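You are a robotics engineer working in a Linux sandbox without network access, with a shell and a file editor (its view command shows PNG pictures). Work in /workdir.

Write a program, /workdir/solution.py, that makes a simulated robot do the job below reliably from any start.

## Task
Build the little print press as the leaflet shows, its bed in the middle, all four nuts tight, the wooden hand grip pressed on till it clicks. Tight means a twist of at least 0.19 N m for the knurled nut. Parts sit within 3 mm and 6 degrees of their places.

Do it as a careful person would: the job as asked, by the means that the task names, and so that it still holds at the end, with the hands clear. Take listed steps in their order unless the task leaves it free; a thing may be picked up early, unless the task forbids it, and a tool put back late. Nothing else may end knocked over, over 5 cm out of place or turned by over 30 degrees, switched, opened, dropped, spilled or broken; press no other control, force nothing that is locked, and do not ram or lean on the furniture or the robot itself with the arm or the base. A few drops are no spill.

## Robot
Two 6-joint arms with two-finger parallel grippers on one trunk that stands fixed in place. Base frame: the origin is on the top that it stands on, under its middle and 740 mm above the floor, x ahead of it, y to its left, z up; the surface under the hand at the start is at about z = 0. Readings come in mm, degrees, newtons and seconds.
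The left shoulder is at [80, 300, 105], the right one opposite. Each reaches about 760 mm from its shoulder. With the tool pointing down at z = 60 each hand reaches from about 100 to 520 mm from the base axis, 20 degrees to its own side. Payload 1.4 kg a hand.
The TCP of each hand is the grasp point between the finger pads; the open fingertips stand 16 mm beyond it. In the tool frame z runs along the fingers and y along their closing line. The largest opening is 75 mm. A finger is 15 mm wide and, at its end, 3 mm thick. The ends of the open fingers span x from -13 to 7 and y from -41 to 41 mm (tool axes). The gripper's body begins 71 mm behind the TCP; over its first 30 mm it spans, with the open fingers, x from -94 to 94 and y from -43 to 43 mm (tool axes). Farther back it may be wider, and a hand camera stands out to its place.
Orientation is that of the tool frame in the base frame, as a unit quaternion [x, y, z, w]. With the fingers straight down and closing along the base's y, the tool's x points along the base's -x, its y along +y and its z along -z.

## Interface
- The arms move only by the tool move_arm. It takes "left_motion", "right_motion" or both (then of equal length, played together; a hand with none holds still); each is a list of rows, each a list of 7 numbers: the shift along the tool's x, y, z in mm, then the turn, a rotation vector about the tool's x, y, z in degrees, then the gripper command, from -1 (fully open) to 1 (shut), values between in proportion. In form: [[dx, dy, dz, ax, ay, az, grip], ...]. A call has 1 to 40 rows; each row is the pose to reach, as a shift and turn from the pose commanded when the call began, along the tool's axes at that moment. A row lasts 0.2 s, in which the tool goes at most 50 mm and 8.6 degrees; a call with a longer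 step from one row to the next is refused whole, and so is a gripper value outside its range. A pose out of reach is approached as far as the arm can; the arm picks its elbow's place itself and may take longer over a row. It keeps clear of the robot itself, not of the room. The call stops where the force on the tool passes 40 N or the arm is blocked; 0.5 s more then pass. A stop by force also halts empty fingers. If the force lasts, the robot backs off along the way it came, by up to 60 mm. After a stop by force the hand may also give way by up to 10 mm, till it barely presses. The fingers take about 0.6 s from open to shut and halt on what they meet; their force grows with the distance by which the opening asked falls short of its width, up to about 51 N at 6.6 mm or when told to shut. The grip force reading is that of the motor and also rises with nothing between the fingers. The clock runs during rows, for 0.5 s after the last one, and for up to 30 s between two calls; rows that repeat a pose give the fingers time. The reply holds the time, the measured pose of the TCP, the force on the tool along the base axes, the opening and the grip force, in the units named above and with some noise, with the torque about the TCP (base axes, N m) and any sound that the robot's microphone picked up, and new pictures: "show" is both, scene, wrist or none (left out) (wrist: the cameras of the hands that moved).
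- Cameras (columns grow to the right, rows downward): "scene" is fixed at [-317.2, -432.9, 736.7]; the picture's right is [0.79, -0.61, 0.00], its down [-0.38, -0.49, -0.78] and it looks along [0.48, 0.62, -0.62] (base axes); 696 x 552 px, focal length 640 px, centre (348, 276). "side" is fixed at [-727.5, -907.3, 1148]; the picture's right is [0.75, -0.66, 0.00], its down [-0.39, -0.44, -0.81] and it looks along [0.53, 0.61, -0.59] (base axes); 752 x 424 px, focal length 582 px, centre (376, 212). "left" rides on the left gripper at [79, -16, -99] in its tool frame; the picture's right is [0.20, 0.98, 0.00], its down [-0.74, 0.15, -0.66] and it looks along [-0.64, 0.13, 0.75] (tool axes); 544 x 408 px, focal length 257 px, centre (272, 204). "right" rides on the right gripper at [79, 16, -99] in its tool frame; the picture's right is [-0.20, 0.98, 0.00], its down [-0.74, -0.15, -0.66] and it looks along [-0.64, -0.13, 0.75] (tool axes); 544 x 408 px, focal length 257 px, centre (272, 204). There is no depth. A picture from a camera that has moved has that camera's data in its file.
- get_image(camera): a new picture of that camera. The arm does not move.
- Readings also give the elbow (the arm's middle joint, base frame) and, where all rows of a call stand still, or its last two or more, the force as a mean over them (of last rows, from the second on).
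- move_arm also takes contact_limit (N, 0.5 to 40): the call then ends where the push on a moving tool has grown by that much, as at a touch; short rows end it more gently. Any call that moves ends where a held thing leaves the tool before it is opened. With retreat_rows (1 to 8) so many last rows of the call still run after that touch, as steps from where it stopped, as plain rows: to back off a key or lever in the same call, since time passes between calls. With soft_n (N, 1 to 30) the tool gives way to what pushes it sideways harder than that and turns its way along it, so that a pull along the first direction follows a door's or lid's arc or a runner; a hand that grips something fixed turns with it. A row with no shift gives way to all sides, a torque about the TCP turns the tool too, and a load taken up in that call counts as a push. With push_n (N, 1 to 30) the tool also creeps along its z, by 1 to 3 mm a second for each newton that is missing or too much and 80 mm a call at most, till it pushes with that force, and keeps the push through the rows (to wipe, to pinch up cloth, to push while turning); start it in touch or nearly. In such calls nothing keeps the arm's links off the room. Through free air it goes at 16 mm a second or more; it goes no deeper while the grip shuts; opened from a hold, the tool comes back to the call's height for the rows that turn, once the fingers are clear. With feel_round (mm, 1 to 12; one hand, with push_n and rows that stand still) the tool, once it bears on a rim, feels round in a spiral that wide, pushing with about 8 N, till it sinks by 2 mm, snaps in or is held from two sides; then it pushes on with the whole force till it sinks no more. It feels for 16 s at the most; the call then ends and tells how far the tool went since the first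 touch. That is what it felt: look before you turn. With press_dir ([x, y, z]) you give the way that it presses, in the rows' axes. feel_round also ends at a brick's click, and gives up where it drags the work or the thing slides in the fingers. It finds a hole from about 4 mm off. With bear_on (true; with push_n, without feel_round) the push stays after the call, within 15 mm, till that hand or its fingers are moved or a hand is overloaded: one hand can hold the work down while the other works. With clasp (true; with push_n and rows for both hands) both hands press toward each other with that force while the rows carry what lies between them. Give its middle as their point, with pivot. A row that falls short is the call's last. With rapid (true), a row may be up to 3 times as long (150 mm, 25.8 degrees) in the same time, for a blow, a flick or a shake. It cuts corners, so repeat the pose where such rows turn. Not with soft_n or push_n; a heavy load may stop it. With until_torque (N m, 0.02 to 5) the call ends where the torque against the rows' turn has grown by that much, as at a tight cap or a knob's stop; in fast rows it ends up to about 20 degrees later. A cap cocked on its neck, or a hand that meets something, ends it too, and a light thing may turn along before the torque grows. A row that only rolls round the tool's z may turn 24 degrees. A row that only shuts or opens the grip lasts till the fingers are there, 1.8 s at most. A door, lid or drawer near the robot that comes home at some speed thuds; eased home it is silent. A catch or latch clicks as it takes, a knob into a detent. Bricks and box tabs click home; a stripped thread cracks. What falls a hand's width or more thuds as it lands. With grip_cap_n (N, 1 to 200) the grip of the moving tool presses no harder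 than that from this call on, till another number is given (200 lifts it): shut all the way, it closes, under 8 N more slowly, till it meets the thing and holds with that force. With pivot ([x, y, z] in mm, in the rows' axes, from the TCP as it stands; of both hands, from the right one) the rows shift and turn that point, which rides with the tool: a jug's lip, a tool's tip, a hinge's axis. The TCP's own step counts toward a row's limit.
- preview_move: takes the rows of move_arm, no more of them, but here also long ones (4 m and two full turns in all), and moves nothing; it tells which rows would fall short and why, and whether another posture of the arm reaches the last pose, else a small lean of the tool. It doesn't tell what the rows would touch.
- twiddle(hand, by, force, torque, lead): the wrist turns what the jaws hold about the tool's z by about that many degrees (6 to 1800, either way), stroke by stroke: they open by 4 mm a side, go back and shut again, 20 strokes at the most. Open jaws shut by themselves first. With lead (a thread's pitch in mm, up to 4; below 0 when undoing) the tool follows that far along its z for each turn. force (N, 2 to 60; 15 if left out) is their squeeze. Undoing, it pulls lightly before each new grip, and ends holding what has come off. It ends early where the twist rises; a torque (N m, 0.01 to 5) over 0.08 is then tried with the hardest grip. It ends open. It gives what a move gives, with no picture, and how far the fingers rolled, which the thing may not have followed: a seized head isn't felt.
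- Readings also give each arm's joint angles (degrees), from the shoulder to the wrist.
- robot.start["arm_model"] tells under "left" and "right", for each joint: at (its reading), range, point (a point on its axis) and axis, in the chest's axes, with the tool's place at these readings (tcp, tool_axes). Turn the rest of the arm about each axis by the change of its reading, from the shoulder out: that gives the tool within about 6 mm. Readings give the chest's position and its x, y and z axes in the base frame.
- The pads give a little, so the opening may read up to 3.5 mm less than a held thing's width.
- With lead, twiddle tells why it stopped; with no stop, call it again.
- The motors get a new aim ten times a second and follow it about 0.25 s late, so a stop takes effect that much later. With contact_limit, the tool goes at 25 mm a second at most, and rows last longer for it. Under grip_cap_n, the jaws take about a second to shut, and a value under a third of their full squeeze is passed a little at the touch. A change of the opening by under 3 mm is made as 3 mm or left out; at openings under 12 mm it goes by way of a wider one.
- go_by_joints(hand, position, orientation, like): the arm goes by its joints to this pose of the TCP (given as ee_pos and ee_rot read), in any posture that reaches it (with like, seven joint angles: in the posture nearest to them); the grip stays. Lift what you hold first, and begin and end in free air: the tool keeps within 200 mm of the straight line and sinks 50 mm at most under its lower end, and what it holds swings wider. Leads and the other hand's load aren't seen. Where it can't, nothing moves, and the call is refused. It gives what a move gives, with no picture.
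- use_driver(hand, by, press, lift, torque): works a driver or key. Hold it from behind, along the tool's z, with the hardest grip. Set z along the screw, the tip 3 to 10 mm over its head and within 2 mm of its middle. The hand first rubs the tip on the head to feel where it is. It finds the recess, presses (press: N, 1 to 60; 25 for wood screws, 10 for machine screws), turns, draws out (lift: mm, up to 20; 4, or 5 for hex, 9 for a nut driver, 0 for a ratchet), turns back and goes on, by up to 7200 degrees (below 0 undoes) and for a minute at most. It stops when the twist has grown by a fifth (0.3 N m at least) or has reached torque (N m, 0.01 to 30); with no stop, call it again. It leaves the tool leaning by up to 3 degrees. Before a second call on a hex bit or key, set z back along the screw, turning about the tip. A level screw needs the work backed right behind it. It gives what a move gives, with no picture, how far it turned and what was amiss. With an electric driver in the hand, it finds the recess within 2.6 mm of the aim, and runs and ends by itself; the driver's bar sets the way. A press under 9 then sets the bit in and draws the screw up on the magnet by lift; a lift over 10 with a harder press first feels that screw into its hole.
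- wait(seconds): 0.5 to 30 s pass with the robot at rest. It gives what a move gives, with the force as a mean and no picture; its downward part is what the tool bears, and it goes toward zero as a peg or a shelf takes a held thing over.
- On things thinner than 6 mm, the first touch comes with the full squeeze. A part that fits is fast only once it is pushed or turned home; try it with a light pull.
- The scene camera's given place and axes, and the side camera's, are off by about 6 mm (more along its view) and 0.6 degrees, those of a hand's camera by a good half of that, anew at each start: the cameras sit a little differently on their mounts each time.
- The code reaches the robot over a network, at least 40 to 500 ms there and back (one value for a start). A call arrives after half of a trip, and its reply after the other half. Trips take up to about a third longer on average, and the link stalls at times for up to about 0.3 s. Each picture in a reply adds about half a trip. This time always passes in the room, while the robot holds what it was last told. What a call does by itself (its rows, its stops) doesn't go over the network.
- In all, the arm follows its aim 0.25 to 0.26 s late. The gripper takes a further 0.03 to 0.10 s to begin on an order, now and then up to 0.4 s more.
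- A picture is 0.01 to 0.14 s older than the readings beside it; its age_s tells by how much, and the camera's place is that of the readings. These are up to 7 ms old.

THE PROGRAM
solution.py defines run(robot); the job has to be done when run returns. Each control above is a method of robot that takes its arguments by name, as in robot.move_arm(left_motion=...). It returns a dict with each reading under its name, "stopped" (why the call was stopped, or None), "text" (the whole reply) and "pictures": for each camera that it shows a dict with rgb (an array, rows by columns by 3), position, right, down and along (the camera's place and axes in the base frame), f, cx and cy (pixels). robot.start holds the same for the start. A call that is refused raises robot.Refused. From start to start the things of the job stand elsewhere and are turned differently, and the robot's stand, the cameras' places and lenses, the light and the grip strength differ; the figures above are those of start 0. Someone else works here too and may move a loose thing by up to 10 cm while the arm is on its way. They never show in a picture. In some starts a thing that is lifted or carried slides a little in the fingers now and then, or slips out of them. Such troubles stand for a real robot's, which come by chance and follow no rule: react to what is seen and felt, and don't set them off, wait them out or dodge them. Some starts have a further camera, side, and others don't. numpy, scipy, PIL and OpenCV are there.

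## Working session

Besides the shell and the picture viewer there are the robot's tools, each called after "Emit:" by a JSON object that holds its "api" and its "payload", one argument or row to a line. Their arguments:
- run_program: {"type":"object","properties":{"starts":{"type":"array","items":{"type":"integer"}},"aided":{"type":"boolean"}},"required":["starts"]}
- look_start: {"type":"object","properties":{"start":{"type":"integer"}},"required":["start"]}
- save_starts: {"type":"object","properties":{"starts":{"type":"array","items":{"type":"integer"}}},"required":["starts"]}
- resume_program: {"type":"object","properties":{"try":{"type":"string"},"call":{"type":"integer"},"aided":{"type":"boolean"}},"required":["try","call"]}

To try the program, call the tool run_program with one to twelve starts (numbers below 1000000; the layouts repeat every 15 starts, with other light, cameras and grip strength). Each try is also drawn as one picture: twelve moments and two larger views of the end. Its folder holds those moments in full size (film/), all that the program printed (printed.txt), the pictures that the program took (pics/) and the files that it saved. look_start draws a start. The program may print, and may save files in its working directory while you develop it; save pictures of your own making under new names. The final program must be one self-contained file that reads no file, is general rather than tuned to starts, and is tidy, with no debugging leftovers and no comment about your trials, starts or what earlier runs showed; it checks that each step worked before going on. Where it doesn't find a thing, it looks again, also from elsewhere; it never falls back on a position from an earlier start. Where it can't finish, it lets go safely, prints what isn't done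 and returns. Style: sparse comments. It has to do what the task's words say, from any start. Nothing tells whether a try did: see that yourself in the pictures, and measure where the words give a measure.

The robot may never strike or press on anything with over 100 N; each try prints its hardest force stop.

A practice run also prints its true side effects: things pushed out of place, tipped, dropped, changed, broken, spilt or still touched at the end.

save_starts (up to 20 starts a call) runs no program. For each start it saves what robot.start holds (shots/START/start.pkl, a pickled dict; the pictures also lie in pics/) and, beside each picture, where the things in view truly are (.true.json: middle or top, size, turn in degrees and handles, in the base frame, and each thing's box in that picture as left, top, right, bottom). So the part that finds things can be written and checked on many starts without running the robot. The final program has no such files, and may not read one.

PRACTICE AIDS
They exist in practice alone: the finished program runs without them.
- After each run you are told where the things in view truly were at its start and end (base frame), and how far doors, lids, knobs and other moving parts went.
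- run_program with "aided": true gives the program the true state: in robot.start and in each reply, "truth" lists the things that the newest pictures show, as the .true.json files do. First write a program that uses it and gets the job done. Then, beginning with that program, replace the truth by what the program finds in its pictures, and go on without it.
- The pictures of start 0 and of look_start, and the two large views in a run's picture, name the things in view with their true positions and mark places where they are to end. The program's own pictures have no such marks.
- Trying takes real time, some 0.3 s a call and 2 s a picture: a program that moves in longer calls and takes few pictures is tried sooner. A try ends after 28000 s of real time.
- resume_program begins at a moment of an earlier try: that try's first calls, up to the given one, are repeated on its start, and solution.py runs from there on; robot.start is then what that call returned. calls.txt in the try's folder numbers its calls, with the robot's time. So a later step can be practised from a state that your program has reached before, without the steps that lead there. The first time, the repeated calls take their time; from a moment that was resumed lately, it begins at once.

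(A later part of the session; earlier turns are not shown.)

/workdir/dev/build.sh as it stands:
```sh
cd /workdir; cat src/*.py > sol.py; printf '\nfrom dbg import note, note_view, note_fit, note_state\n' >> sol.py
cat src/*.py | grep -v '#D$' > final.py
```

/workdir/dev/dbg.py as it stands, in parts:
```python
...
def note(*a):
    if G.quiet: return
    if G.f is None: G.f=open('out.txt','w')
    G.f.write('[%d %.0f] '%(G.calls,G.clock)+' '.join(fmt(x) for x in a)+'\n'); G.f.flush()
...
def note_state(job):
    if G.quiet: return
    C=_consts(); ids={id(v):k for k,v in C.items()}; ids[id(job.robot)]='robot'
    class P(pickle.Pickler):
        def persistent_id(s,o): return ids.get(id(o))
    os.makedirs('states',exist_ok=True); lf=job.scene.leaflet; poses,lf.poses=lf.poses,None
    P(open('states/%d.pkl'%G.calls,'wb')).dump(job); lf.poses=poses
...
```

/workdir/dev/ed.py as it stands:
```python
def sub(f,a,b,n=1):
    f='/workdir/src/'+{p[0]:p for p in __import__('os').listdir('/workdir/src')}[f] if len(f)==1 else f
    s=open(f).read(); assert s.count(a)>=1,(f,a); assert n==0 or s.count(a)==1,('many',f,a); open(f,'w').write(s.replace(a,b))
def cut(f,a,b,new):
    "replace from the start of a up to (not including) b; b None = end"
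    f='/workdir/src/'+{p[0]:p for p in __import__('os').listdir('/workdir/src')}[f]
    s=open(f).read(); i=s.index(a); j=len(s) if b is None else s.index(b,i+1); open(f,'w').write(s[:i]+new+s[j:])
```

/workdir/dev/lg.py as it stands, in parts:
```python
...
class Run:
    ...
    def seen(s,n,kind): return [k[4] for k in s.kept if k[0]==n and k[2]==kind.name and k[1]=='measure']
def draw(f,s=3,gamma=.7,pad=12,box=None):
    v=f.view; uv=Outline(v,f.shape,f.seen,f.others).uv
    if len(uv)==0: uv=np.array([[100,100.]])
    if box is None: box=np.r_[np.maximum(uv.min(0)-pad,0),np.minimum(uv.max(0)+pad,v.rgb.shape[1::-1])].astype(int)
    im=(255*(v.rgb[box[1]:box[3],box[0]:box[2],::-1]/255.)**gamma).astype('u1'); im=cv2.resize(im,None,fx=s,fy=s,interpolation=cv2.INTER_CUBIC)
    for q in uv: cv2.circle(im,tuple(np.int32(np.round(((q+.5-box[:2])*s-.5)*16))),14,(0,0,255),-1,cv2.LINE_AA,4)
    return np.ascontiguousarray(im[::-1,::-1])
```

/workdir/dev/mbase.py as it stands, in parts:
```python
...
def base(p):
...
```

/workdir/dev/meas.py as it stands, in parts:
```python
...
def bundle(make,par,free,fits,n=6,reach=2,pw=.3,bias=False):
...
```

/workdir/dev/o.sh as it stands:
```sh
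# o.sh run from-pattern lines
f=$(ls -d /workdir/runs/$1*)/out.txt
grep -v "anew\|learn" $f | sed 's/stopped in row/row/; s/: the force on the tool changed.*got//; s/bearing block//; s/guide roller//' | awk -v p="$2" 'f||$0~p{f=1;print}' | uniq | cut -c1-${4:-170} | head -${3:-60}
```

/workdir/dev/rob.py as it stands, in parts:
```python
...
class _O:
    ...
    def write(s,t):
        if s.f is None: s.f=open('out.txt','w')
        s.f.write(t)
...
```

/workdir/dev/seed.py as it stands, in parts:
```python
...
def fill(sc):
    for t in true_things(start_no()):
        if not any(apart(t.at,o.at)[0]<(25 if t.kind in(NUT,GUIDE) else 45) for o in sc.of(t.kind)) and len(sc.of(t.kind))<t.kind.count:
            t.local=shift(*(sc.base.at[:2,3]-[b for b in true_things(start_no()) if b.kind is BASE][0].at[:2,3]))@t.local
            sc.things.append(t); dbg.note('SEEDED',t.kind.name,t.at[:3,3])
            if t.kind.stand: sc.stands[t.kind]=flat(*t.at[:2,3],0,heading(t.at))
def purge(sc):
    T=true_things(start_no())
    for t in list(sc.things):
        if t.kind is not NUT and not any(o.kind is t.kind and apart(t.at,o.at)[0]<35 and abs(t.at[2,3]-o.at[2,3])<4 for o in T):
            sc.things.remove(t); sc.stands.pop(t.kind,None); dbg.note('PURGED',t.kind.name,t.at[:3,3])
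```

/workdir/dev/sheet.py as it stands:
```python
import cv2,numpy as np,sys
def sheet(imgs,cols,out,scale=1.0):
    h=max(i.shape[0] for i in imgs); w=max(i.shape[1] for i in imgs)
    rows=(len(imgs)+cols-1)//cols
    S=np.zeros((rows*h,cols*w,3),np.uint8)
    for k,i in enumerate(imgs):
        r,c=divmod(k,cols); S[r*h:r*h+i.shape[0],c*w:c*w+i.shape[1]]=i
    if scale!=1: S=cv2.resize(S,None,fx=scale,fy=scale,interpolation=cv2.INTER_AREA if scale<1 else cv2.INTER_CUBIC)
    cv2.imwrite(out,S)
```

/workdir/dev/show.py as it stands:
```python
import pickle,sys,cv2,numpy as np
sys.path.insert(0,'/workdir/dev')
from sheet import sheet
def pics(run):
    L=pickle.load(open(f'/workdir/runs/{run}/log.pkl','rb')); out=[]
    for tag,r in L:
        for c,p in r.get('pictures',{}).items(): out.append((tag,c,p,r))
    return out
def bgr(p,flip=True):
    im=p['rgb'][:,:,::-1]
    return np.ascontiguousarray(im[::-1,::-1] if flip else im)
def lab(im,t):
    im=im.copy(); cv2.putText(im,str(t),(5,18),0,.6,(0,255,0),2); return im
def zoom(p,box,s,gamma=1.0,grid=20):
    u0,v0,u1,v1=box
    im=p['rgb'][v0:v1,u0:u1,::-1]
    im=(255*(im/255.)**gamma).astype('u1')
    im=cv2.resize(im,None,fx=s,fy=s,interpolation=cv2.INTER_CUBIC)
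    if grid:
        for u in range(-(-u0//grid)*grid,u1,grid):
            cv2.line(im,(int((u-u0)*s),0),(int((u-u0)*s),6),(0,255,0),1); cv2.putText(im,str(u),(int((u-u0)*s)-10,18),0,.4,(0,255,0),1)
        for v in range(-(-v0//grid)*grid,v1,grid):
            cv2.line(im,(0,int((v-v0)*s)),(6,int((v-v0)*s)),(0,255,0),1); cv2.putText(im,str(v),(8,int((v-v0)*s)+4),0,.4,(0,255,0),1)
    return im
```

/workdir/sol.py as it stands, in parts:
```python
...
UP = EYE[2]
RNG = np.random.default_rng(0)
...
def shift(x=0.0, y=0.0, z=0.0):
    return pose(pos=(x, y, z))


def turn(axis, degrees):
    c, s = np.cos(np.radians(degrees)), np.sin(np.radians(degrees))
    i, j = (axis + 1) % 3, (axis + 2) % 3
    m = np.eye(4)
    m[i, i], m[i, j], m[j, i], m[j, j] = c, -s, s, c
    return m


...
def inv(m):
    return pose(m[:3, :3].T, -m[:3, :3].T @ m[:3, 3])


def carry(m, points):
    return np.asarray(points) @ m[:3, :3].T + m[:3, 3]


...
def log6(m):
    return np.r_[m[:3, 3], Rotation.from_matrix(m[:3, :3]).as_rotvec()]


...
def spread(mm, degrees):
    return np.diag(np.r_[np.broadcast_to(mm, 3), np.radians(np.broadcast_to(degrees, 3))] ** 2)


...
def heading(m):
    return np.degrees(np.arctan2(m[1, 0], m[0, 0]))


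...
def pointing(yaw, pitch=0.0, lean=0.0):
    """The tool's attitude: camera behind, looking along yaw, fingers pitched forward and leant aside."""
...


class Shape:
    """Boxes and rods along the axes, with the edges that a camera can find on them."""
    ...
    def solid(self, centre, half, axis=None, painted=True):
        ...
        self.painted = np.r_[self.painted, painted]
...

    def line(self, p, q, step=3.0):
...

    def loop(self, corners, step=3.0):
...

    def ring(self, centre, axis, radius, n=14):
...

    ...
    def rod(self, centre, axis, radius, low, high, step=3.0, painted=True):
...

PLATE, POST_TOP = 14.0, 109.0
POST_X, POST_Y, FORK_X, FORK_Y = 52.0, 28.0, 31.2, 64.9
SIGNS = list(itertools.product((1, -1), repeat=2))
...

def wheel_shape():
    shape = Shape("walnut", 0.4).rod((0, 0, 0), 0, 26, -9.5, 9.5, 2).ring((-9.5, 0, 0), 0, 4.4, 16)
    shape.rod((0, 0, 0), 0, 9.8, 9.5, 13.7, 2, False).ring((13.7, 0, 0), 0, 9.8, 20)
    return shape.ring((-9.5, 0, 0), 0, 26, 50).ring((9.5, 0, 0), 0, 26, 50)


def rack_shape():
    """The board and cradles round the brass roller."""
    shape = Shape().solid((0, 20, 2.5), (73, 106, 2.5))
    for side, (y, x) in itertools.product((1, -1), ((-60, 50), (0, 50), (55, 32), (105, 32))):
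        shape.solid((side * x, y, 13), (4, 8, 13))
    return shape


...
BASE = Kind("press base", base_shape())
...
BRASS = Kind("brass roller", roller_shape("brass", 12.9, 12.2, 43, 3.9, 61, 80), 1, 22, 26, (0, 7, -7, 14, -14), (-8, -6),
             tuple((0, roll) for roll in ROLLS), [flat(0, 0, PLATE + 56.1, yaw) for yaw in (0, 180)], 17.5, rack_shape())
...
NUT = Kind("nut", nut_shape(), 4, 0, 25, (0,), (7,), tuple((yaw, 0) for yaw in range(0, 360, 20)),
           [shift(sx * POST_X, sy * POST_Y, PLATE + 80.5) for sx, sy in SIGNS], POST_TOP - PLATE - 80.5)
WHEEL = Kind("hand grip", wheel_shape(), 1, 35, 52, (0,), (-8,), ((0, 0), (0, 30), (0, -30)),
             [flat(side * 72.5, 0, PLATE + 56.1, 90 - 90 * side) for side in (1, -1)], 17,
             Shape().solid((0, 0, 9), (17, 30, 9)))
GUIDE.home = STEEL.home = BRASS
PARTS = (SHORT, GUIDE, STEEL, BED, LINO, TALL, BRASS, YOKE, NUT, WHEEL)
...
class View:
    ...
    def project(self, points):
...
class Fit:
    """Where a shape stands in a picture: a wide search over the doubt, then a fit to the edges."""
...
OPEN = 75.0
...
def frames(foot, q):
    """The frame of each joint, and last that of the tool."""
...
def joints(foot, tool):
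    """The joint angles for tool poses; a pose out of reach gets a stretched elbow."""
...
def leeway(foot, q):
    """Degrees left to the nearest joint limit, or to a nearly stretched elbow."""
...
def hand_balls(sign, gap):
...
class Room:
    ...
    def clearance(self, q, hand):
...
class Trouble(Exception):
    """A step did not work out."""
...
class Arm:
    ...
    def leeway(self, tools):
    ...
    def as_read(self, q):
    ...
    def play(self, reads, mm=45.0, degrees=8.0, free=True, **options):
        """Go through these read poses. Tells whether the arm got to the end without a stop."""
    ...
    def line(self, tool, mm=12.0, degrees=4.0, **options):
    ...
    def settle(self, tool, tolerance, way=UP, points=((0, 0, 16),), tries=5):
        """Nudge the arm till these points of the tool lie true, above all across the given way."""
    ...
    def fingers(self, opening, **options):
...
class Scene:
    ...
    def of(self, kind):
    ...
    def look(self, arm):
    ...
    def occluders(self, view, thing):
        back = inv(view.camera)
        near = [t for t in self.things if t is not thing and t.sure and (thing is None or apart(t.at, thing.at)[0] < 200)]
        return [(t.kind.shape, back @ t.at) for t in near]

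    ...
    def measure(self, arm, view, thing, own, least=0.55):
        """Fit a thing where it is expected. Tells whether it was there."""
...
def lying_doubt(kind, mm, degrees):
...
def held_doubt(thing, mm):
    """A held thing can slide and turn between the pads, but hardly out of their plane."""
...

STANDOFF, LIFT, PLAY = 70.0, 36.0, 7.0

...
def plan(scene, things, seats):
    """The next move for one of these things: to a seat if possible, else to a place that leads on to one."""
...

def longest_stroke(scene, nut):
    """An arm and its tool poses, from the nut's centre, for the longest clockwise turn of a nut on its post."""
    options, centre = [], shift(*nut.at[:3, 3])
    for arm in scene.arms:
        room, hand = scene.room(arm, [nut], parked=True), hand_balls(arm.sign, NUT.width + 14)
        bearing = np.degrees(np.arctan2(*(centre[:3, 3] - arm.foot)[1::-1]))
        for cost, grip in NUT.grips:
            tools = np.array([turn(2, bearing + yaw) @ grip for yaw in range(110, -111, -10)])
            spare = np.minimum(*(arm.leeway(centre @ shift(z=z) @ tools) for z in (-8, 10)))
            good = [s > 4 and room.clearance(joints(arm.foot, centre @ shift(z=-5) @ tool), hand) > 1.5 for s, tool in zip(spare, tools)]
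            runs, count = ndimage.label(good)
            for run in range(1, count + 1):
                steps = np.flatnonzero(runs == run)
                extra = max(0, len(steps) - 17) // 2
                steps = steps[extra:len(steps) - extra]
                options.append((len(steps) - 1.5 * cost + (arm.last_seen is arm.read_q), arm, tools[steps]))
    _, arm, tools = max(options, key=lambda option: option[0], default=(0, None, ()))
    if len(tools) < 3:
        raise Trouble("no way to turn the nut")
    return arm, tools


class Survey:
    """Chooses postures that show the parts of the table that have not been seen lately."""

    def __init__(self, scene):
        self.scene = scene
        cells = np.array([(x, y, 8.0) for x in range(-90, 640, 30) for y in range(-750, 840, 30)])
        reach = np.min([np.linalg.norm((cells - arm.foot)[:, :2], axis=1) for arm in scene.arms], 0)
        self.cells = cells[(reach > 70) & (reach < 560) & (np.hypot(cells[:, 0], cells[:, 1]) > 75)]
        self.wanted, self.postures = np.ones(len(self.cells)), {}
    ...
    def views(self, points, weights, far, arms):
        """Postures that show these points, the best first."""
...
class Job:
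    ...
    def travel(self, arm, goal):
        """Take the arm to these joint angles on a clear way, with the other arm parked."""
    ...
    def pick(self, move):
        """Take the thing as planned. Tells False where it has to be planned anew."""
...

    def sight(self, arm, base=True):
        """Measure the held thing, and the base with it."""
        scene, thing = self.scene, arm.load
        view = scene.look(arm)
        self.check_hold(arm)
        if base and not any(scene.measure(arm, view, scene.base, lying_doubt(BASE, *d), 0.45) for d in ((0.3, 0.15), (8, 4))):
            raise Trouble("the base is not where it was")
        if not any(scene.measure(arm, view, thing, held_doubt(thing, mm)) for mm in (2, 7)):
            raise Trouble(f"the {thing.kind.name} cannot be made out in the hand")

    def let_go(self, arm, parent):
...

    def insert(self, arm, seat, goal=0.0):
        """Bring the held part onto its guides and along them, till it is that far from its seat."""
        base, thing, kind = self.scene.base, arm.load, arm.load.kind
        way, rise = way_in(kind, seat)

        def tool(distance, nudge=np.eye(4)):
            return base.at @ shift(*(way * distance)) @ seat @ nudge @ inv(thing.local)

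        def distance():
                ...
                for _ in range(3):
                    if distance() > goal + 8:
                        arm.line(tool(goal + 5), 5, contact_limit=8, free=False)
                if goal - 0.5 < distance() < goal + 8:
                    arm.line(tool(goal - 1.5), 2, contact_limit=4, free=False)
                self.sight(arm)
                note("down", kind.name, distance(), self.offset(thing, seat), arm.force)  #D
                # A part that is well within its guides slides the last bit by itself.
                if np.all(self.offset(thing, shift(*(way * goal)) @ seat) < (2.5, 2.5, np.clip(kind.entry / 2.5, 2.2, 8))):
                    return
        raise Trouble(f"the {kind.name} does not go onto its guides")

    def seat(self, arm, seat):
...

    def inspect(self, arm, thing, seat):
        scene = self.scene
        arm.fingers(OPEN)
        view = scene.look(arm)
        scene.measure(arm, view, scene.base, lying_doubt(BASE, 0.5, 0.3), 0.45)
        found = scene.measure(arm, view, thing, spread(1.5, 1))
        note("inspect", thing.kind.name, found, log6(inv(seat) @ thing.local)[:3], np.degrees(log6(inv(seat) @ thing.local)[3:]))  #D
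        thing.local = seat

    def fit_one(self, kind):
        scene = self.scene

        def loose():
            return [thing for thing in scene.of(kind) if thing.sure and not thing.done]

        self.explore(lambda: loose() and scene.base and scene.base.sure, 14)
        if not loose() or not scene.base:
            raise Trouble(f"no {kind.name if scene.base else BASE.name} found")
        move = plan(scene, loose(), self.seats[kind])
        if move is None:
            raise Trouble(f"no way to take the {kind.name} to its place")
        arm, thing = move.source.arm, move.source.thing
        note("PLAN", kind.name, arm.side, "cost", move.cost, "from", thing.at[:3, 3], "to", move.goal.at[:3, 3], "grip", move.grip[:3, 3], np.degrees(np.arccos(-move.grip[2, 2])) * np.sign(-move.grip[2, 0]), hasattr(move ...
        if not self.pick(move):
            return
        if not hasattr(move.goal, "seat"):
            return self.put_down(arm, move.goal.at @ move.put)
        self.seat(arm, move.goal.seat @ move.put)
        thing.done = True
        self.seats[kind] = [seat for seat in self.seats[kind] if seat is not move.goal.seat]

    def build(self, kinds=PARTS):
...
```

```bash
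cd /workdir
python - <<'E'
import sys; sys.path.insert(0,'dev')
from ed import *
sub('g'," + (arm.last_seen is arm.read_q), arm"," + (arm is near), arm")
sub('g',"def longest_stroke(scene, nut):","def longest_stroke(scene, nut, near):")
sub('b','PLATE, POST_TOP = 14.0, 109.0','PLATE, POST_TOP = 14.0, 109.0\nTHREAD, PITCH, TIGHT = 7.5, 1.25, 0.42')
sub('b','PITCH, TIGHT','LEAD, TIGHT')
sub('h','''    def insert(self, arm, seat, goal=0.0):''','''    def insert(self, arm, seat, goal=0.0, slack=None):''')
sub('h','(2.5, 2.5, np.clip(kind.entry / 2.5, 2.2, 8))','(2.5, 2.5, slack or np.clip(kind.entry / 2.5, 2.2, 8))')
sub('h','''    def inspect(self''','''    def screw_on(self, arm, seat):
        self.insert(arm, seat, THREAD, 3)
        nut = self.let_go(arm, self.scene.base)
        nut.local = shift(z=THREAD) @ seat
        arm.line(shift(z=25) @ arm.at)
        self.fasten(nut, seat, arm)

    def fasten(self, nut, seat, near):
        """Run a nut down with a light grip that slips when it seats, then tighten it."""
        scene, wide, squeeze = self.scene, NUT.width + 12, 1.6
        arm, tools = longest_stroke(scene, nut, near)
        angle = 10 * (len(tools) - 1)
        note("stroke", arm.side, angle, np.degrees(np.arccos(-tools[0][2, 2])))  #D

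        def at(tool, z=0.0):
            return shift(*nut.at[:3, 3] + z * UP) @ tool

        def sweep(opening, poses, free):
            arm.opening = opening
            reads = [arm.as_read(joints(arm.foot, tool)) for tool in poses]
            arm.play([arm.sent] + reads[:-1:2] + reads[-1:], 45, 22, free, rapid=True)

        def height():
            view = scene.look(arm)
            self.find_base(arm, view)
            if not scene.measure(arm, view, nut, spread((0.1, 0.1, 2), 0.1), 0.4):
                raise Trouble("the nut is not on its post")
            return nut.local[2, 3] - seat[2, 3]

        arm.opening = wide
        self.travel(arm, joints(arm.foot, at(tools[0], 18)))
        left = height()
        arm.line(at(tools[0]))
        arm.settle(at(tools[0]), 1, tries=2)
        for _ in range(16):
            before, seated = left, left < 0.3
            for _ in range(0 if seated else int(np.ceil(400 / angle))):
                sweep(NUT.width - squeeze, [at(tool, -1.2 * i / len(tools)) for i, tool in enumerate(tools)], False)
                seated = arm.moment[2] > 0.17
                note("S", arm.gap, arm.force, arm.moment)  #D
                nut.local = shift(z=-LEAD * angle / 360 * (not seated)) @ nut.local
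                sweep(wide, [at(tool) for tool in tools[::-1]], True)
                if seated:
                    break
            left = height()
            note("left", left, seated)  #D
            if (seated or left < 0.3) and self.tighten(arm, at(tools[0]), nut, angle):
                arm.line(shift(z=25) @ arm.at)
                if height() > 2.5:
                    raise Trouble("a nut is stuck on its thread")
                nut.local = seat
                return
            squeeze = min(4.0, squeeze + 0.5 * (before - left < 0.4))
        raise Trouble("a nut does not run down")

    def tighten(self, arm, tool, nut, limit):
        """Turn a nut in small steps with a full grip. Tells whether it came tight within the limit."""
        arm.settle(tool, 1, tries=2)
        idle = max(0.0, arm.moment[2])
        arm.fingers(0)
        centre, start, angle, twists = shift(*carry(arm.read @ inv(arm.at), nut.at[:3, 3])), arm.sent, 0.0, [0.0]
        while angle < limit and np.mean(twists[-2:]) < TIGHT:
            angle += np.clip((TIGHT - twists[-1]) / 0.03, 2.5, 12)
            arm.play([centre @ turn(2, -angle) @ inv(centre) @ start], free=False)
            twists.append(arm.moment[2] - idle)
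        note("T", idle, angle, np.array(twists))  #D
        # Let the wrist unwind before the fingers open.
        arm.play([centre @ turn(2, 2.5 - angle) @ inv(centre) @ start], free=False)
        arm.fingers(NUT.width + 12)
        if angle >= limit:
            arm.line(tool, 20, 8)
        return np.mean(twists[-2:]) >= TIGHT

    def inspect(self''')
sub('h','''        if base and not any(scene.measure(arm, view, scene.base, lying_doubt(BASE, *d), 0.45) for d in ((0.3, 0.15), (8, 4))):
            raise Trouble("the base is not where it was")
''','''        if base:
            self.find_base(arm, view)
''')
sub('h','''    def sight(self''','''    def find_base(self, arm, view):
        scene = self.scene
        if not any(scene.measure(arm, view, scene.base, lying_doubt(BASE, *d), 0.45) for d in ((0.3, 0.15), (8, 4))):
            raise Trouble("the base is not where it was")

    def sight(self''')
sub('h',"for mm in (2, 7)):","for mm in (2, 7)):")
sub('h',"held_doubt(thing, mm)) for mm","held_doubt(thing, mm), 0.48) for mm")
sub('h',"        self.seat(arm, move.goal.seat @ move.put)\n","        {NUT: self.screw_on}.get(kind, self.seat)(arm, move.goal.seat @ move.put)\n")
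E
cat > dev/exp.py <<'E'
import dbg,seed
from dbg import note
from sol import *
def fresh(spy):
    job=Job(spy); job.start()
    for t in job.scene.things: dbg.note('THING',t.kind.name,t.at[:3,3],heading(t.at),t.sure)
    seed.purge(job.scene); seed.fill(job.scene); job.build(PARTS[:8]); dbg.note_state(job)
def resumed(job):
    sc=job.scene; base=sc.base
    w=sc.of(WHEEL)[0]; last=[]
    for arm,q in job.survey.views(w.at[None,:3,3],np.ones(1),250,sc.arms):
        cam=(frames(arm.foot,q)[-1]@arm.mount)[:3,3]
        if all(np.linalg.norm(cam-c)>120 for c in last):
            last.append(cam); arm.opening=OPEN; job.travel(arm,q); v=sc.look(arm); sc.measure(arm,v,w,lying_doubt(WHEEL,4,4)+spread((0,0,4),0))
            note([t for t in job.robot.L[-1][2].get('truth',[]) if 'grip' in t['name']])
            if len(last)==5: break
    job.build([NUT]); dbg.note_state(job)
    for nut in sc.of(NUT)[:4]: job.fasten(nut,nut.local,None)
E
sh dev/build.sh
```

```text
(no output)
```

Emit:
{"api": "resume_program", "payload": {
  "try": "017_start3",
  "call": 431,
  "aided": true
}}

```text
start 3: the program ran to its end; ended at 1425 s after 403 calls; force stops 0; side effects: none; picture: runs/021_start3/film.png
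truly, at the start (base frame, mm): press base middle [330.0, 34.0, 55.0], turned -3.0 degrees; short bearing block middle [178.0, 31.0, 11.0], turned -22.0 degrees; short bearing block middle [465.0, 311.0, 11.0], turned -144.0 degrees; tall bearing block middle [272.0, 474.0, 19.0], turned 133.0 degrees; tall bearing block middle [455.0, 40.0, 19.0], turned -180.0 degrees; yoke middle [172.0, 271.0, 10.0], turned 127.0 degrees; yoke middle [169.0, 438.0, 10.0], turned 156.0 degrees; plain steel roller middle [225.0, -215.0, 22.0], turned 90.0 degrees; brass drive roller middle [285.0, -225.0, 22.0], turned 90.0 degrees; white guide roller middle [361.0, -203.0, 11.0], turned 42.0 degrees; white guide roller middle [390.0, -215.0, 21.0], turned 90.0 degrees; press bed middle [370.0, 310.0, 17.0], turned 0.0 degrees; lino block middle [143.0, 128.0, 4.0], turned 167.0 degrees; knurled nut middle [443.0, -386.0, 8.0], turned 100.0 degrees; knurled nut middle [387.0, -328.0, 8.0], turned -69.0 degrees; knurled nut middle [168.0, -147.0, 8.0], turned 129.0 degrees
truly, at the end (base frame, mm): press base middle [330.0, 34.0, 55.0], turned -3.0 degrees; short bearing block middle [278.0, 37.0, 25.0], turned -3.0 degrees; short bearing block middle [383.0, 31.0, 25.0], turned 177.0 degrees; tall bearing block middle [278.0, 37.0, 55.0], turned -3.0 degrees; tall bearing block middle [383.0, 31.0, 55.0], turned 177.0 degrees; yoke middle [383.0, 32.0, 85.0], turned -3.0 degrees; yoke middle [278.0, 38.0, 85.0], turned -3.0 degrees; plain steel roller middle [331.0, 34.0, 31.0], turned -131.0 degrees; brass drive roller middle [321.0, 35.0, 70.0], turned -170.0 degrees; white guide roller middle [334.0, 99.0, 38.0], turned 87.0 degrees; press bed middle [330.0, 34.0, 48.0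], turned 177.0 degrees; lino block middle [329.0, 34.0, 53.0], turned 177.0 degrees; knurled nut middle [383.0, 60.0, 102.0], turned 115.0 degrees; knurled nut middle [380.0, 4.0, 102.0], turned -54.0 degrees; knurled nut middle [277.0, 9.0, 102.0], turned 170.0 degrees; knurled nut middle [280.0, 65.0, 102.0], turned 131.0 degrees
```

```bash
cd /workdir; sh dev/o.sh 021_start3 view 900 330 | grep -v "view\|measure [pn]\|\] S \|stop" | head -90 | cut -c1-330
```

```text
[435 728]    measure hand grip q 0.72 c 0.81 s 0.93 [ 232.6 -372.8   36.7] yaw -88.7 far 233
[435 728] []
[438 732]    measure hand grip q 0.68 c 0.89 s 1.00 [ 235.9 -371.6   38.9] yaw -89.1 far 244
[438 732] []
[441 740]    measure hand grip q 0.63 c 0.94 s 1.00 [ 236.8 -372.8   28.8] yaw -90.5 far 252
[441 740] []
[441 740] PLAN nut left cost 0.03 from [164.83 -40.82  -0.  ] to [278.41  68.29  95.48] grip [-1.39  0.   23.89] 8.00 True
[450 758] grip nut gap 24.60 off [0.39 0.28 2.19]
[461 773] peck nut miss 0.23 dist 7.85 aim 7.50 [-2.2  1.1 -2.5]
[464 775] down nut 8.34 [1.7  0.02 8.34] [ 0.5 -1.4  1.7]
[466 779] stroke left 160 8.00
[480 806] left 5.26 False
[488 827] left 3.60 False
[496 846] left 2.08 False
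[504 866] left 0.31 False
[512 885] left -0.56 True
[515 889] T 0.01 14.50 [0.   0.48 0.5 ]
[520 894] PLAN nut left cost 0.11 from [ 166.34 -143.19    0.01] to [275.8   13.    95.46] grip [-2.59  0.   24.4 ] 15.00 True
[527 909] grip nut gap 24.60 off [-0.4   0.76  0.2 ]
[536 923] peck nut miss 0.12 dist 7.22 aim 7.50 [-1.6  1.6 -1.6]
[539 926] down nut 7.65 [0.15 0.17 7.65] [-0.9  1.  -1.7]
[541 929] stroke left 160 8.00
[555 957] left 5.66 False
[563 977] left 4.19 False
[571 997] left 2.44 False
[579 1016] left 0.69 False
[585 1030] left -0.09 True
[589 1035] T 0.01 17.83 [0.   0.32 0.45 0.43]
[594 1040] PLAN nut right cost 0.40 from [ 388.92 -326.23   -0.  ] to [379.79   7.48  94.37] grip [-3.75  0.   24.64] 22.00 True
[601 1052] grip nut gap 24.30 off [ 0.39 -0.07  0.31]
[612 1067] peck nut miss 0.50 dist 7.75 aim 7.50 [-1.4 -2.6 -2.1]
[615 1070] down nut 8.10 [1.24 0.38 8.1 ] [0.9 0.7 1.1]
[617 1073] stroke right 140 22.00
[630 1098] left 5.79 False
[638 1117] left 4.10 False
[646 1135] left 2.86 False
[654 1154] left 1.33 False
[662 1172] left -0.35 False
[677 1188] T 0.00 103.00 [0.   0.04 0.   0.06 0.08 0.04 0.06 0.23 0.26 0.42 0.33 0.48 0.45]
[682 1193] PLAN nut right cost 0.87 from [ 439.9  -388.83    0.  ] to [382.01  61.84  94.28] grip [-5.    0.   24.61] 30.00 True
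[688 1204] grip nut gap 24.30 off [ 0.67  0.51 -0.2 ]
[698 1219] peck nut miss 0.32 dist 14.09 aim 7.50 [-1.8 -0.9 -1.2]
[705 1226] peck nut miss 0.65 dist 7.29 aim 7.50 [ 1.   0.5 -0.4]
[708 1228] down nut 6.99 [0.07 0.34 6.99] [1.6 0.9 1.8]
[710 1232] stroke left 160 22.00
[725 1264] left 5.48 False
[733 1283] left 3.71 False
[741 1302] left 2.00 False
[749 1322] left 0.35 False
[755 1336] left -0.39 True
[763 1345] T 0.00 27.83 [0.   0.39 0.36 0.38 0.41 0.32 0.42 0.48]
[768 1350] stroke left 160 8.00
[774 1358] left -0.03 True
[779 1364] T 0.00 14.50 [0.   0.64 0.64]
[784 1369] stroke left 160 8.00
[791 1377] left -0.06 True
[795 1382] T 0.00 14.50 [0.   0.6  0.54]
[800 1387] stroke left 140 22.00
[808 1396] left -0.25 True
[813 1402] T 0.02 14.50 [0.   0.58 0.67]
[818 1407] stroke left 160 8.00
[825 1416] left -0.59 True
[829 1420] T 0.00 14.50 [0.   0.65 0.7 ]
```

```bash
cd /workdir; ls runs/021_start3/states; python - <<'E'
import sys; sys.path[:0]=['dev']
from lg import *
R=Run('021_start3'); ims=[]
for n,k,r in R.L:
    for t in r.get('truth',[]) or []:
        if 'grip' in t['name']: print(t); break
    else: continue
    break
print([len(r.get('truth',[]) or []) for n,k,r in R.L[:12]])
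for n in (1,2,3):
    v=R.view(n); s=R.seen(n,WHEEL)[0]
    class F: view=v; shape=WHEEL.shape; seen=s; others=()
    c=v.project(s[:3,3][None])[0].astype(int); box=np.array([c[0]-65,max(0,c[1]-60),c[0]+65,c[1]+60])
    ims.append(draw(F,4,.55,box=box))
sheet(ims,3,'v/a.png',.9)
E
```

```text
441.pkl
520.pkl
594.pkl
682.pkl
768.pkl
{'name': 'wooden hand grip', 'centre': [240.0, -372.0, 31.0], 'size': [52.0, 52.0, 21.0], 'yaw': 2.0, 'tilt': 90, 'foot_top_z': [5.0, 57.0]}
[16, 16, 16, 16, 16, 16, 16, 16, 16, 16, 16, 16]
```

View /workdir/v/a.png

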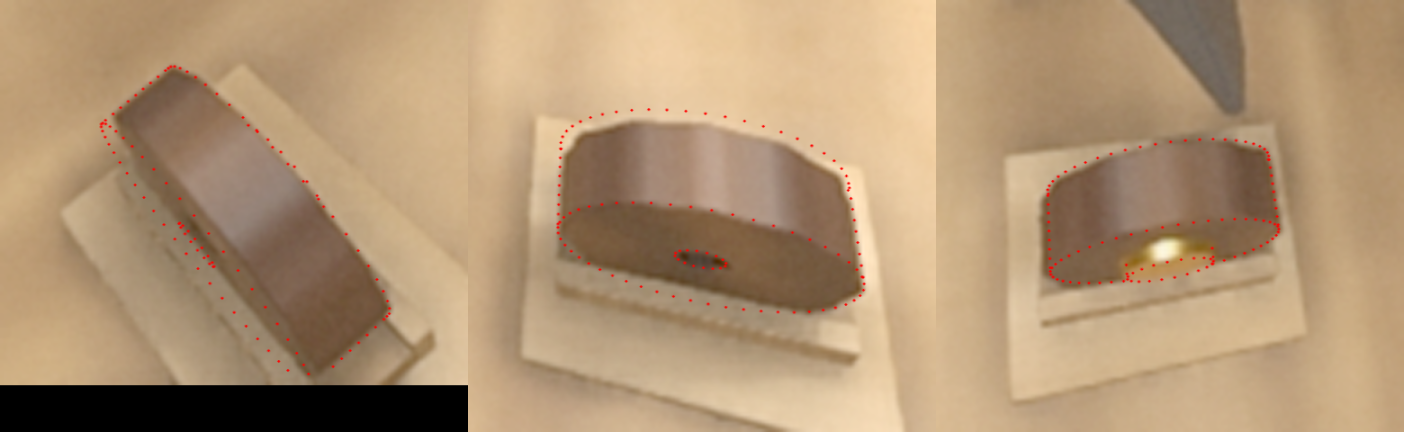

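```bash
cd /workdir; cat > dev/mw.py <<'E'
import sys; sys.path[:0]=['/workdir','/workdir/dev']
from lg import *
import meas
R=Run('021_start3')
def box(sh,c,h):
    sh.solid(c,h,None,False); c=np.array(c,float)
    for z in (1,-1): sh.loop([c+np.multiply(h,(sx,sy,z)) for sx,sy in ((1,1),(1,-1),(-1,-1),(-1,1))],3)
def make(r=25.3,half=8.3,cr=9.5,ch=4,hole=4.2,g=9,t=5,rl=26,rh=13,bx=28,by=32,off=0):
    sh=Shape("walnut",.4).rod((0,0,0),0,r,-half,half,2).ring((-half,0,0),0,hole,16).rod((0,0,0),0,cr,half,half+ch,2,False).ring((half+ch,0,0),0,cr,20).ring((-half,0,0),0,r,50).ring((half,0,0),0,r,50)
    for s in (1,-1): box(sh,(off+s*(g+t/2),0,(rh+5)/2-31),(t/2,rl,(rh-5)/2))
    box(sh,(off,0,-28.5),(bx,by,2.5))
    return sh
par=dict(r=25.3,half=8.3,cr=9.5,ch=4,hole=4.2,g=9,t=5,rl=26,rh=13,bx=28,by=32,off=0)
fits=[]
for n in (1,2,3):
    v=R.view(n); s=R.seen(n,WHEEL)[0]
    w=make(); w.lines=w.lines[:4]
    fits.append(Fit(v,w,s,spread(3,1.2))); print(fits[-1].quality)
par=meas.bundle(make,par,['g','t','rl','rh','bx','by','off'],fits,reach=5,pw=.02)
par=meas.bundle(make,par,['half','cr','ch','hole','g','t','rl','rh','bx','by','off'],fits,reach=2.5,pw=.1)
ims=[]
for f in fits:
    c=f.view.project(f.seen[:3,3][None])[0].astype(int); ims.append(draw(f,4,.55,box=np.array([c[0]-65,max(0,c[1]-60),c[0]+65,c[1]+60])))
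sheet(ims,3,'v/a.png',.9)
E
python dev/mw.py
```

```text
0.8982311327098785
0.9023415593876206
0.8285818597461247
g=9.27(0.05) t=5.03(0.05) rl=25.71(0.13) rh=14.74(0.18) bx=28.30(0.04) by=32.13(0.05) off=0.29(0.05) bias -0.00 rms 0.288
half=8.22(0.03) cr=9.62(0.13) ch=3.46(0.07) hole=3.86(0.12) g=9.24(0.05) t=4.98(0.05) rl=25.64(0.13) rh=14.84(0.18) bx=28.22(0.04) by=31.99(0.05) off=0.25(0.05) bias -0.00 rms 0.270
```

View /workdir/v/a.png

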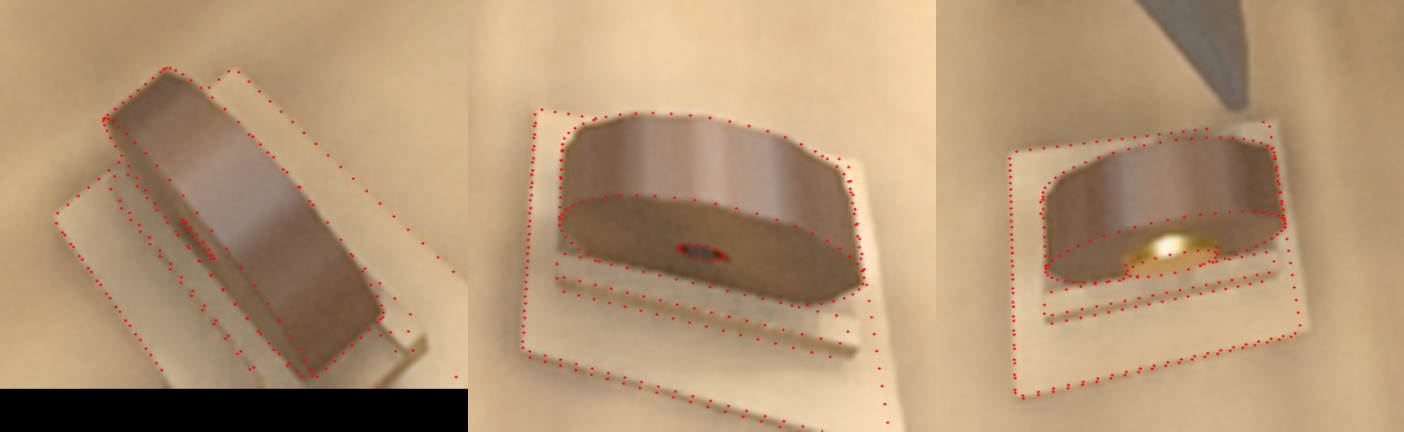

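```bash
cd /workdir; python - <<'E'
import sys; sys.path.insert(0,'dev')
from ed import *
cut('b','def wheel_shape','def rack_shape','''def wheel_shape():
    shape = Shape("walnut", 0.4).rod((0, 0, 0), 0, 25.4, -8.3, 8.3, 2).ring((-8.3, 0, 0), 0, 4, 16)
    shape.rod((0, 0, 0), 0, 9.6, 8.3, 12, 2, False).ring((12, 0, 0), 0, 9.6, 20)
    return shape.ring((-8.3, 0, 0), 0, 25.4, 50).ring((8.3, 0, 0), 0, 25.4, 50)


''')
sub('b','wheel_shape(), 1, 35, 52','wheel_shape(), 1, 31, 52')
sub('b','side * 72.5','side * 71.5')
sub('b','Shape().solid((0, 0, 9), (17, 30, 9)))','Shape().solid((0, 0, 2.5), (28, 33, 2.5)).solid((11.8, 0, 8), (2, 26, 7)).solid((-11.8, 0, 8), (2, 26, 7)))')
sub('f','''        return [(t.kind.shape, back @ t.at) for t in near]''','''        return [(t.kind.shape, back @ t.at) for t in near] + [(kind.stand, back @ at) for kind, at in self.stands.items()]''')
E
cat > dev/exp.py <<'E'
import dbg,seed
from dbg import note
from sol import *
def fresh(spy):
    job=Job(spy); job.start()
    for t in job.scene.things: dbg.note('THING',t.kind.name,t.at[:3,3],heading(t.at),t.sure)
    seed.purge(job.scene); seed.fill(job.scene); job.build(PARTS[:8]); dbg.note_state(job)
def resumed(job):
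    sc=job.scene; base=sc.base; w=sc.of(WHEEL)[0]; w.local[2,3]=31; w.sure=True; br=sc.of(BRASS)[0]
    seats=[x for x in WHEEL.seats if x[0,0]*br.local[0,0]>0]
    for _ in range(3):
        move=plan(sc,[w],seats); arm=move.source.arm
        note('PLAN',arm.side,move.cost,move.source.thing.at[:3,3],move.goal.at[:3,3],hasattr(move.goal,'seat'),np.degrees(np.arccos(-move.grip[2, 2])) * np.sign(-move.grip[2, 0]),move.grip[:3,0],move.put[:3,2])
        if job.pick(move): break
    thing=arm.load; seat=move.goal.seat@move.put; s0=move.goal.seat
    tool=lambda d,n=np.eye(4): base.at@s0@shift(x=d)@n@move.put@inv(thing.local)
    off=lambda: ((inv(base.at@s0)@thing.at)[:3,3], np.degrees(log6(inv(base.at@seat)@thing.at)[3:]))
    def sight():
        v=sc.look(arm); job.find_base(arm,v); ok=sc.measure(arm,v,thing,held_doubt(thing,1.5),.4); note('seen',ok,*off(),arm.force,arm.moment,'base',base.at[:2,3])
    job.travel(arm,joints(arm.foot,tool(39))); sight()
    for i in range(8):
        n=shift(0,*(RNG.uniform(-1,1,2)*min(1.5,.5*i)))
        arm.line(tool(23),8); sight(); m=arm.settle(tool(20,n),0.5,(base.at@s0)[:3,0],[thing.local[:3,3]]); note('near',m,*off())
        arm.line(tool(6,n),1.5,contact_limit=5,free=False); note('in',*off(),arm.force); sight()
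        if off()[0][0]<14.5: break
    dbg.note_state(job)
    s=arm.sent; d=(base.at@s0)[:3,0]
    for k in range(1,7):
        arm.play([shift(*(-d*3*k))@s],2,free=False); sight()
E
sh dev/build.sh; echo /workdir/runs/021_start3/states/768.pkl > dev/resume.txt; sed -n '335,339p;$p' runs/021_start3/calls.txt; head -3 runs/021_start3/calls.txt; wc -l runs/021_start3/calls.txt
```

```text
335 568.5 s move_arm
336 569.4 s move_arm
337 570.7 s move_arm
338 572.6 s move_arm
339 578.7 s move_arm
834 1425.1 s get_image
1 2.5 s wait
2 2.7 s get_image
3 5.6 s move_arm
834 runs/021_start3/calls.txt
```

Emit:
{"api": "resume_program", "payload": {
  "try": "021_start3",
  "call": 768
}}

```text
start 3: the program ran to its end; ended at 1424 s after 55 calls; force stops 0; side effects: pp knob is still touched; picture: runs/022_start3/film.png
truly, at the start (base frame, mm): press base middle [330.0, 34.0, 55.0], turned -3.0 degrees; short bearing block middle [178.0, 31.0, 11.0], turned -22.0 degrees; short bearing block middle [465.0, 311.0, 11.0], turned -144.0 degrees; tall bearing block middle [272.0, 474.0, 19.0], turned 133.0 degrees; tall bearing block middle [455.0, 40.0, 19.0], turned -180.0 degrees; yoke middle [172.0, 271.0, 10.0], turned 127.0 degrees; yoke middle [169.0, 438.0, 10.0], turned 156.0 degrees; plain steel roller middle [225.0, -215.0, 22.0], turned 90.0 degrees; brass drive roller middle [285.0, -225.0, 22.0], turned 90.0 degrees; white guide roller middle [361.0, -203.0, 11.0], turned 42.0 degrees; white guide roller middle [390.0, -215.0, 21.0], turned 90.0 degrees; press bed middle [370.0, 310.0, 17.0], turned 0.0 degrees; lino block middle [143.0, 128.0, 4.0], turned 167.0 degrees; knurled nut middle [443.0, -386.0, 8.0], turned 100.0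 degrees; knurled nut middle [387.0, -328.0, 8.0], turned -69.0 degrees; knurled nut middle [168.0, -147.0, 8.0], turned 129.0 degrees
truly, at the end (base frame, mm): press base middle [330.0, 34.0, 55.0], turned -3.0 degrees; short bearing block middle [278.0, 37.0, 25.0], turned -3.0 degrees; short bearing block middle [383.0, 31.0, 25.0], turned 177.0 degrees; tall bearing block middle [278.0, 37.0, 55.0], turned -3.0 degrees; tall bearing block middle [383.0, 31.0, 55.0], turned 177.0 degrees; yoke middle [383.0, 32.0, 85.0], turned -3.0 degrees; yoke middle [278.0, 38.0, 85.0], turned -3.0 degrees; plain steel roller middle [331.0, 34.0, 31.0], turned -106.0 degrees; brass drive roller middle [322.0, 35.0, 70.0], turned -84.0 degrees; white guide roller middle [334.0, 99.0, 38.0], turned 87.0 degrees; white guide roller middle [327.0, -31.0, 38.0], turned 88.0 degrees; press bed middle [330.0, 34.0, 48.0], turned 177.0 degrees; lino block middle [330.0, 34.0, 53.0], turned 177.0 degrees; knurled nut middle [383.0, 60.0, 102.0], turned 124.0 degrees; knurled nut middle [380.0, 4.0, 102.0], turned -42.0 degrees; knurled nut middle [277.0, 9.0, 102.0], turned 178.0 degrees
```

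```bash
cd /workdir; sh dev/o.sh 022_start3 PLAN 900 200 | grep -v "view\|measure [pn]" | head -70
```

```text
[768 0] PLAN right 2.28 [ 236.99 -372.95   31.  ] [257.59  40.82  70.84] True -10.00 [-0.98  0.    0.17] [0. 0. 1.]
[772 1360]    measure hand grip q 0.90 c 1.00 s 0.92 [ 232.5 -371.3   36.6] yaw -89.6 far 188
[778 1368] grip hand grip gap 51.30 off [-0.27  0.88  1.12]
[783 1384]    measure hand grip q 0.84 c 0.87 s 0.61 [220.2  38.4  73.2] yaw 176.4 far 130
[783 1384] seen True [37.44  5.09  0.45] [ 0.27 -0.09 -0.33] [-0.3 -0.1 -0.3] [-0.03  0.    0.  ] base [327.77  37.75]
[786 1386]    measure hand grip q 0.88 c 0.83 s 0.57 [234.3  42.   72.2] yaw 176.2 far 129
[786 1386] seen True [23.05  0.76  0.68] [ 0.23 -0.68 -0.43] [-0.5 -0.5 -0.6] [-0.02  0.02 -0.02] base [327.95  37.64]
[791 1391] near 0.81 [19.71 -0.66  0.45] [0.13 0.23 0.06]
[792 1394]   stop right row 10 (right hand) [-0.9 -1.4  0. ] []
[792 1394] in [16.5   1.4  -2.15] [ 0.08 -1.12  0.5 ] [-0.9 -1.4  0. ]
[794 1395]    measure hand grip q 0.77 c 0.87 s 0.36 [242.1  41.   69.7] yaw 176.8 far 130
[794 1395] seen True [14.93  1.45 -1.5 ] [ 0.17 -0.19  0.02] [-1.7 -1.6 -0.3] [ 0.04 -0.01 -0.02] base [327.77  37.78]
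[797 1398]    measure hand grip q 0.85 c 0.85 s 0.57 [235.9  44.1  72.1] yaw 176.6 far 129
[797 1398] seen True [20.78 -1.09  1.09] [ 0.02  0.75 -0.14] [ 0.5 -0.2 -0.4] [0.01 0.02 0.01] base [327.6   37.82]
[802 1403] near 0.81 [19.12 -1.07  0.29] [-0.07  0.03 -0.03]
[803 1406] in [6.32 1.56 1.67] [-0.09 -0.07 -0.15] [0.8 0.2 0.1]
[805 1407]    measure hand grip q 0.74 c 0.98 s 0.32 [249.6  41.1  73.5] yaw 176.8 far 129
[805 1407] seen True [7.38 0.87 2.3 ] [-0.26  0.23 -0.06] [-0.2  0.7 -1.2] [-0.03 -0.02 -0.04] base [327.83  37.75]
[808 1410]    measure hand grip q 0.79 c 1.00 s 0.24 [252.4  41.1  74. ] yaw 176.3 far 128
[808 1410] seen True [4.64 0.85 2.89] [-0.3  -0.89 -0.25] [-1.3  0.1 -0.4] [ 0.02 -0.02  0.  ] base [327.91  37.69]
[811 1413]    measure hand grip q 0.95 c 1.00 s 0.23 [254.3  41.2  73.2] yaw 176.8 far 129
[811 1413] seen True [2.68 0.77 2.71] [-0.35 -0.31 -0.04] [-0.8 -0.4 -0.3] [ 0.    0.03 -0.03] base [328.06  37.78]
[814 1415]    measure hand grip q 0.91 c 1.00 s 0.23 [257.1  41.9  73.7] yaw 176.7 far 129
[814 1415] seen True [-0.07 -0.04  3.25] [-0.26 -0.24 -0.09] [-0.2 -0.5 -0.4] [ 0.01 -0.02  0.01] base [328.01  37.83]
[817 1418]    measure hand grip q 1.00 c 1.00 s 0.23 [257.9  41.5  73.5] yaw 177.1 far 129
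[817 1418] seen True [-0.68  0.28  3.  ] [-0.41 -0.62  0.1 ] [-3.  0.  0.] [ 0.02 -0.05 -0.01] base [328.27  37.81]
[820 1421]    measure hand grip q 0.95 c 1.00 s 0.22 [258.3  41.5  73.2] yaw 177.0 far 129
[820 1421] seen True [-0.78  0.39  2.72] [-0.53 -0.85  0.22] [-5.4 -2.   4.3] [-0.01 -0.1  -0.01] base [328.47  37.77]
[823 1424]    measure hand grip q 0.95 c 1.00 s 0.22 [258.6  41.5  73.2] yaw 177.0 far 129
[823 1424] seen True [-0.8   0.47  2.71] [-0.6  -1.29  0.33] [-6.8 -0.5  5.7] [ 0.02 -0.16 -0.04] base [328.69  37.7 ]
```

```bash
cd /workdir; python - <<'E'
import sys; sys.path.insert(0,'dev')
from ed import *
cut('b','def wheel_shape','def rack_shape','''def wheel_shape():
    shape = Shape("walnut", 0.4).rod((0, 0, 0), 0, 26, -8.5, 8.5, 2).ring((-8.5, 0, 0), 0, 4.1, 16)
    shape.rod((0, 0, 0), 0, 9.8, 8.5, 12.3, 2, False).ring((12.3, 0, 0), 0, 9.8, 20)
    return shape.ring((-8.5, 0, 0), 0, 26, 50).ring((8.5, 0, 0), 0, 26, 50)


''')
sub('g','''class Survey:''','''def clamps(scene, wheel, seat):
    """Arms and tool poses, from the wheel's seat, that have the yoke and the wheel between the fingers."""
    options, frame = [], scene.base.at @ seat
    for arm in scene.arms:
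        room, hand = scene.room(arm, parked=True), hand_balls(arm.sign, CLAMP)
        for side, pitch, lean, depth in itertools.product((1, -1), range(-15, 61, 15), (0, 8, 16), (6, 10, 14, 17)):
            attitude = turn(1, lean) @ pointing(90 * side, pitch)
            tip = carry(pointing(90 * side, pitch), (-1, 0, -depth)) + (13, 0, 0)
            tool = shift(*(tip - carry(attitude, (1, 20 * np.sign(attitude[0, 1]), 16)))) @ attitude
            path = [frame @ tool @ shift(z=-d) for d in (0, 15, 40)]
            if arm.leeway(np.array(path)).min() > 4:
                spare = min(room.clearance(q, hand) for q in joints(arm.foot, np.array(path)))
                if spare > 1:
                    options.append((depth / 4 + lean / 8 + max(0, 3 - spare) + abs(pitch - 10) / 40, arm, tool))
                    note("  clamp", arm.side, side, pitch, lean, depth, spare, options[-1][0])  #D
    return [option[1:] for option in sorted(options, key=lambda option: option[0])]


class Survey:''')
sub('g','STANDOFF, LIFT, PLAY = 70.0, 36.0, 7.0','STANDOFF, LIFT, PLAY, CLAMP = 70.0, 36.0, 7.0, 58.0')
cut('dev/exp.py' and '/workdir/dev/exp.py','x','y','') if 0 else None
s=open('dev/exp.py').read(); i=s.index("    for i in range(8):")
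s=s[:i]+'''    for i in range(12):
        n=shift(0,*(RNG.uniform(-1,1,2)*min(1.5,.5*i)))
        arm.line(tool(23),8); sight(); m=arm.settle(tool(20,n),0.5,(base.at@s0)[:3,0],[thing.local[:3,3]]); note('near',m,*off())
        arm.line(tool(6,n),1.5,contact_limit=5,free=False); note('in',*off(),arm.force); sight()
        if off()[0][0]<11: break
    arm.line(tool(-5),1.5,contact_limit=5,free=False); sight()
    job.let_go(arm,base); thing.local=s0@shift(x=1.5); arm.line(arm.at@shift(z=-50))
    def look():
        v=sc.look(arm); job.find_base(arm,v); ok=sc.measure(arm,v,thing,spread((2,.3,.3),1),.4); note('look',ok,(inv(base.at@s0)@thing.at)[:3,3],np.degrees(log6(inv(base.at@s0)@thing.at)[3:]),'base',base.at[:2,3])
    look()
    arm,t=clamps(sc,thing,s0)[0]; tl=lambda d: base.at@s0@t@shift(z=-d)
    arm.opening=CLAMP; job.travel(arm,joints(arm.foot,tl(40))); look(); arm.settle(tl(30),1); arm.line(tl(0),4,contact_limit=6); arm.settle(tl(0),.8); look()
    for g in (8,14,20,30,45,200):
        arm.fingers(0,grip_cap_n=g); r=job.robot.L[-1][2]; note('squeeze',g,arm.gap,r[arm.side+'_grasp_force'],arm.force)
        if 'click' in r['text']: break
    look(); arm.fingers(CLAMP,grip_cap_n=200); arm.line(tl(50)); look()
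'''
open('dev/exp.py','w').write(s)
E
sh dev/build.sh
```

```text
(no output)
```

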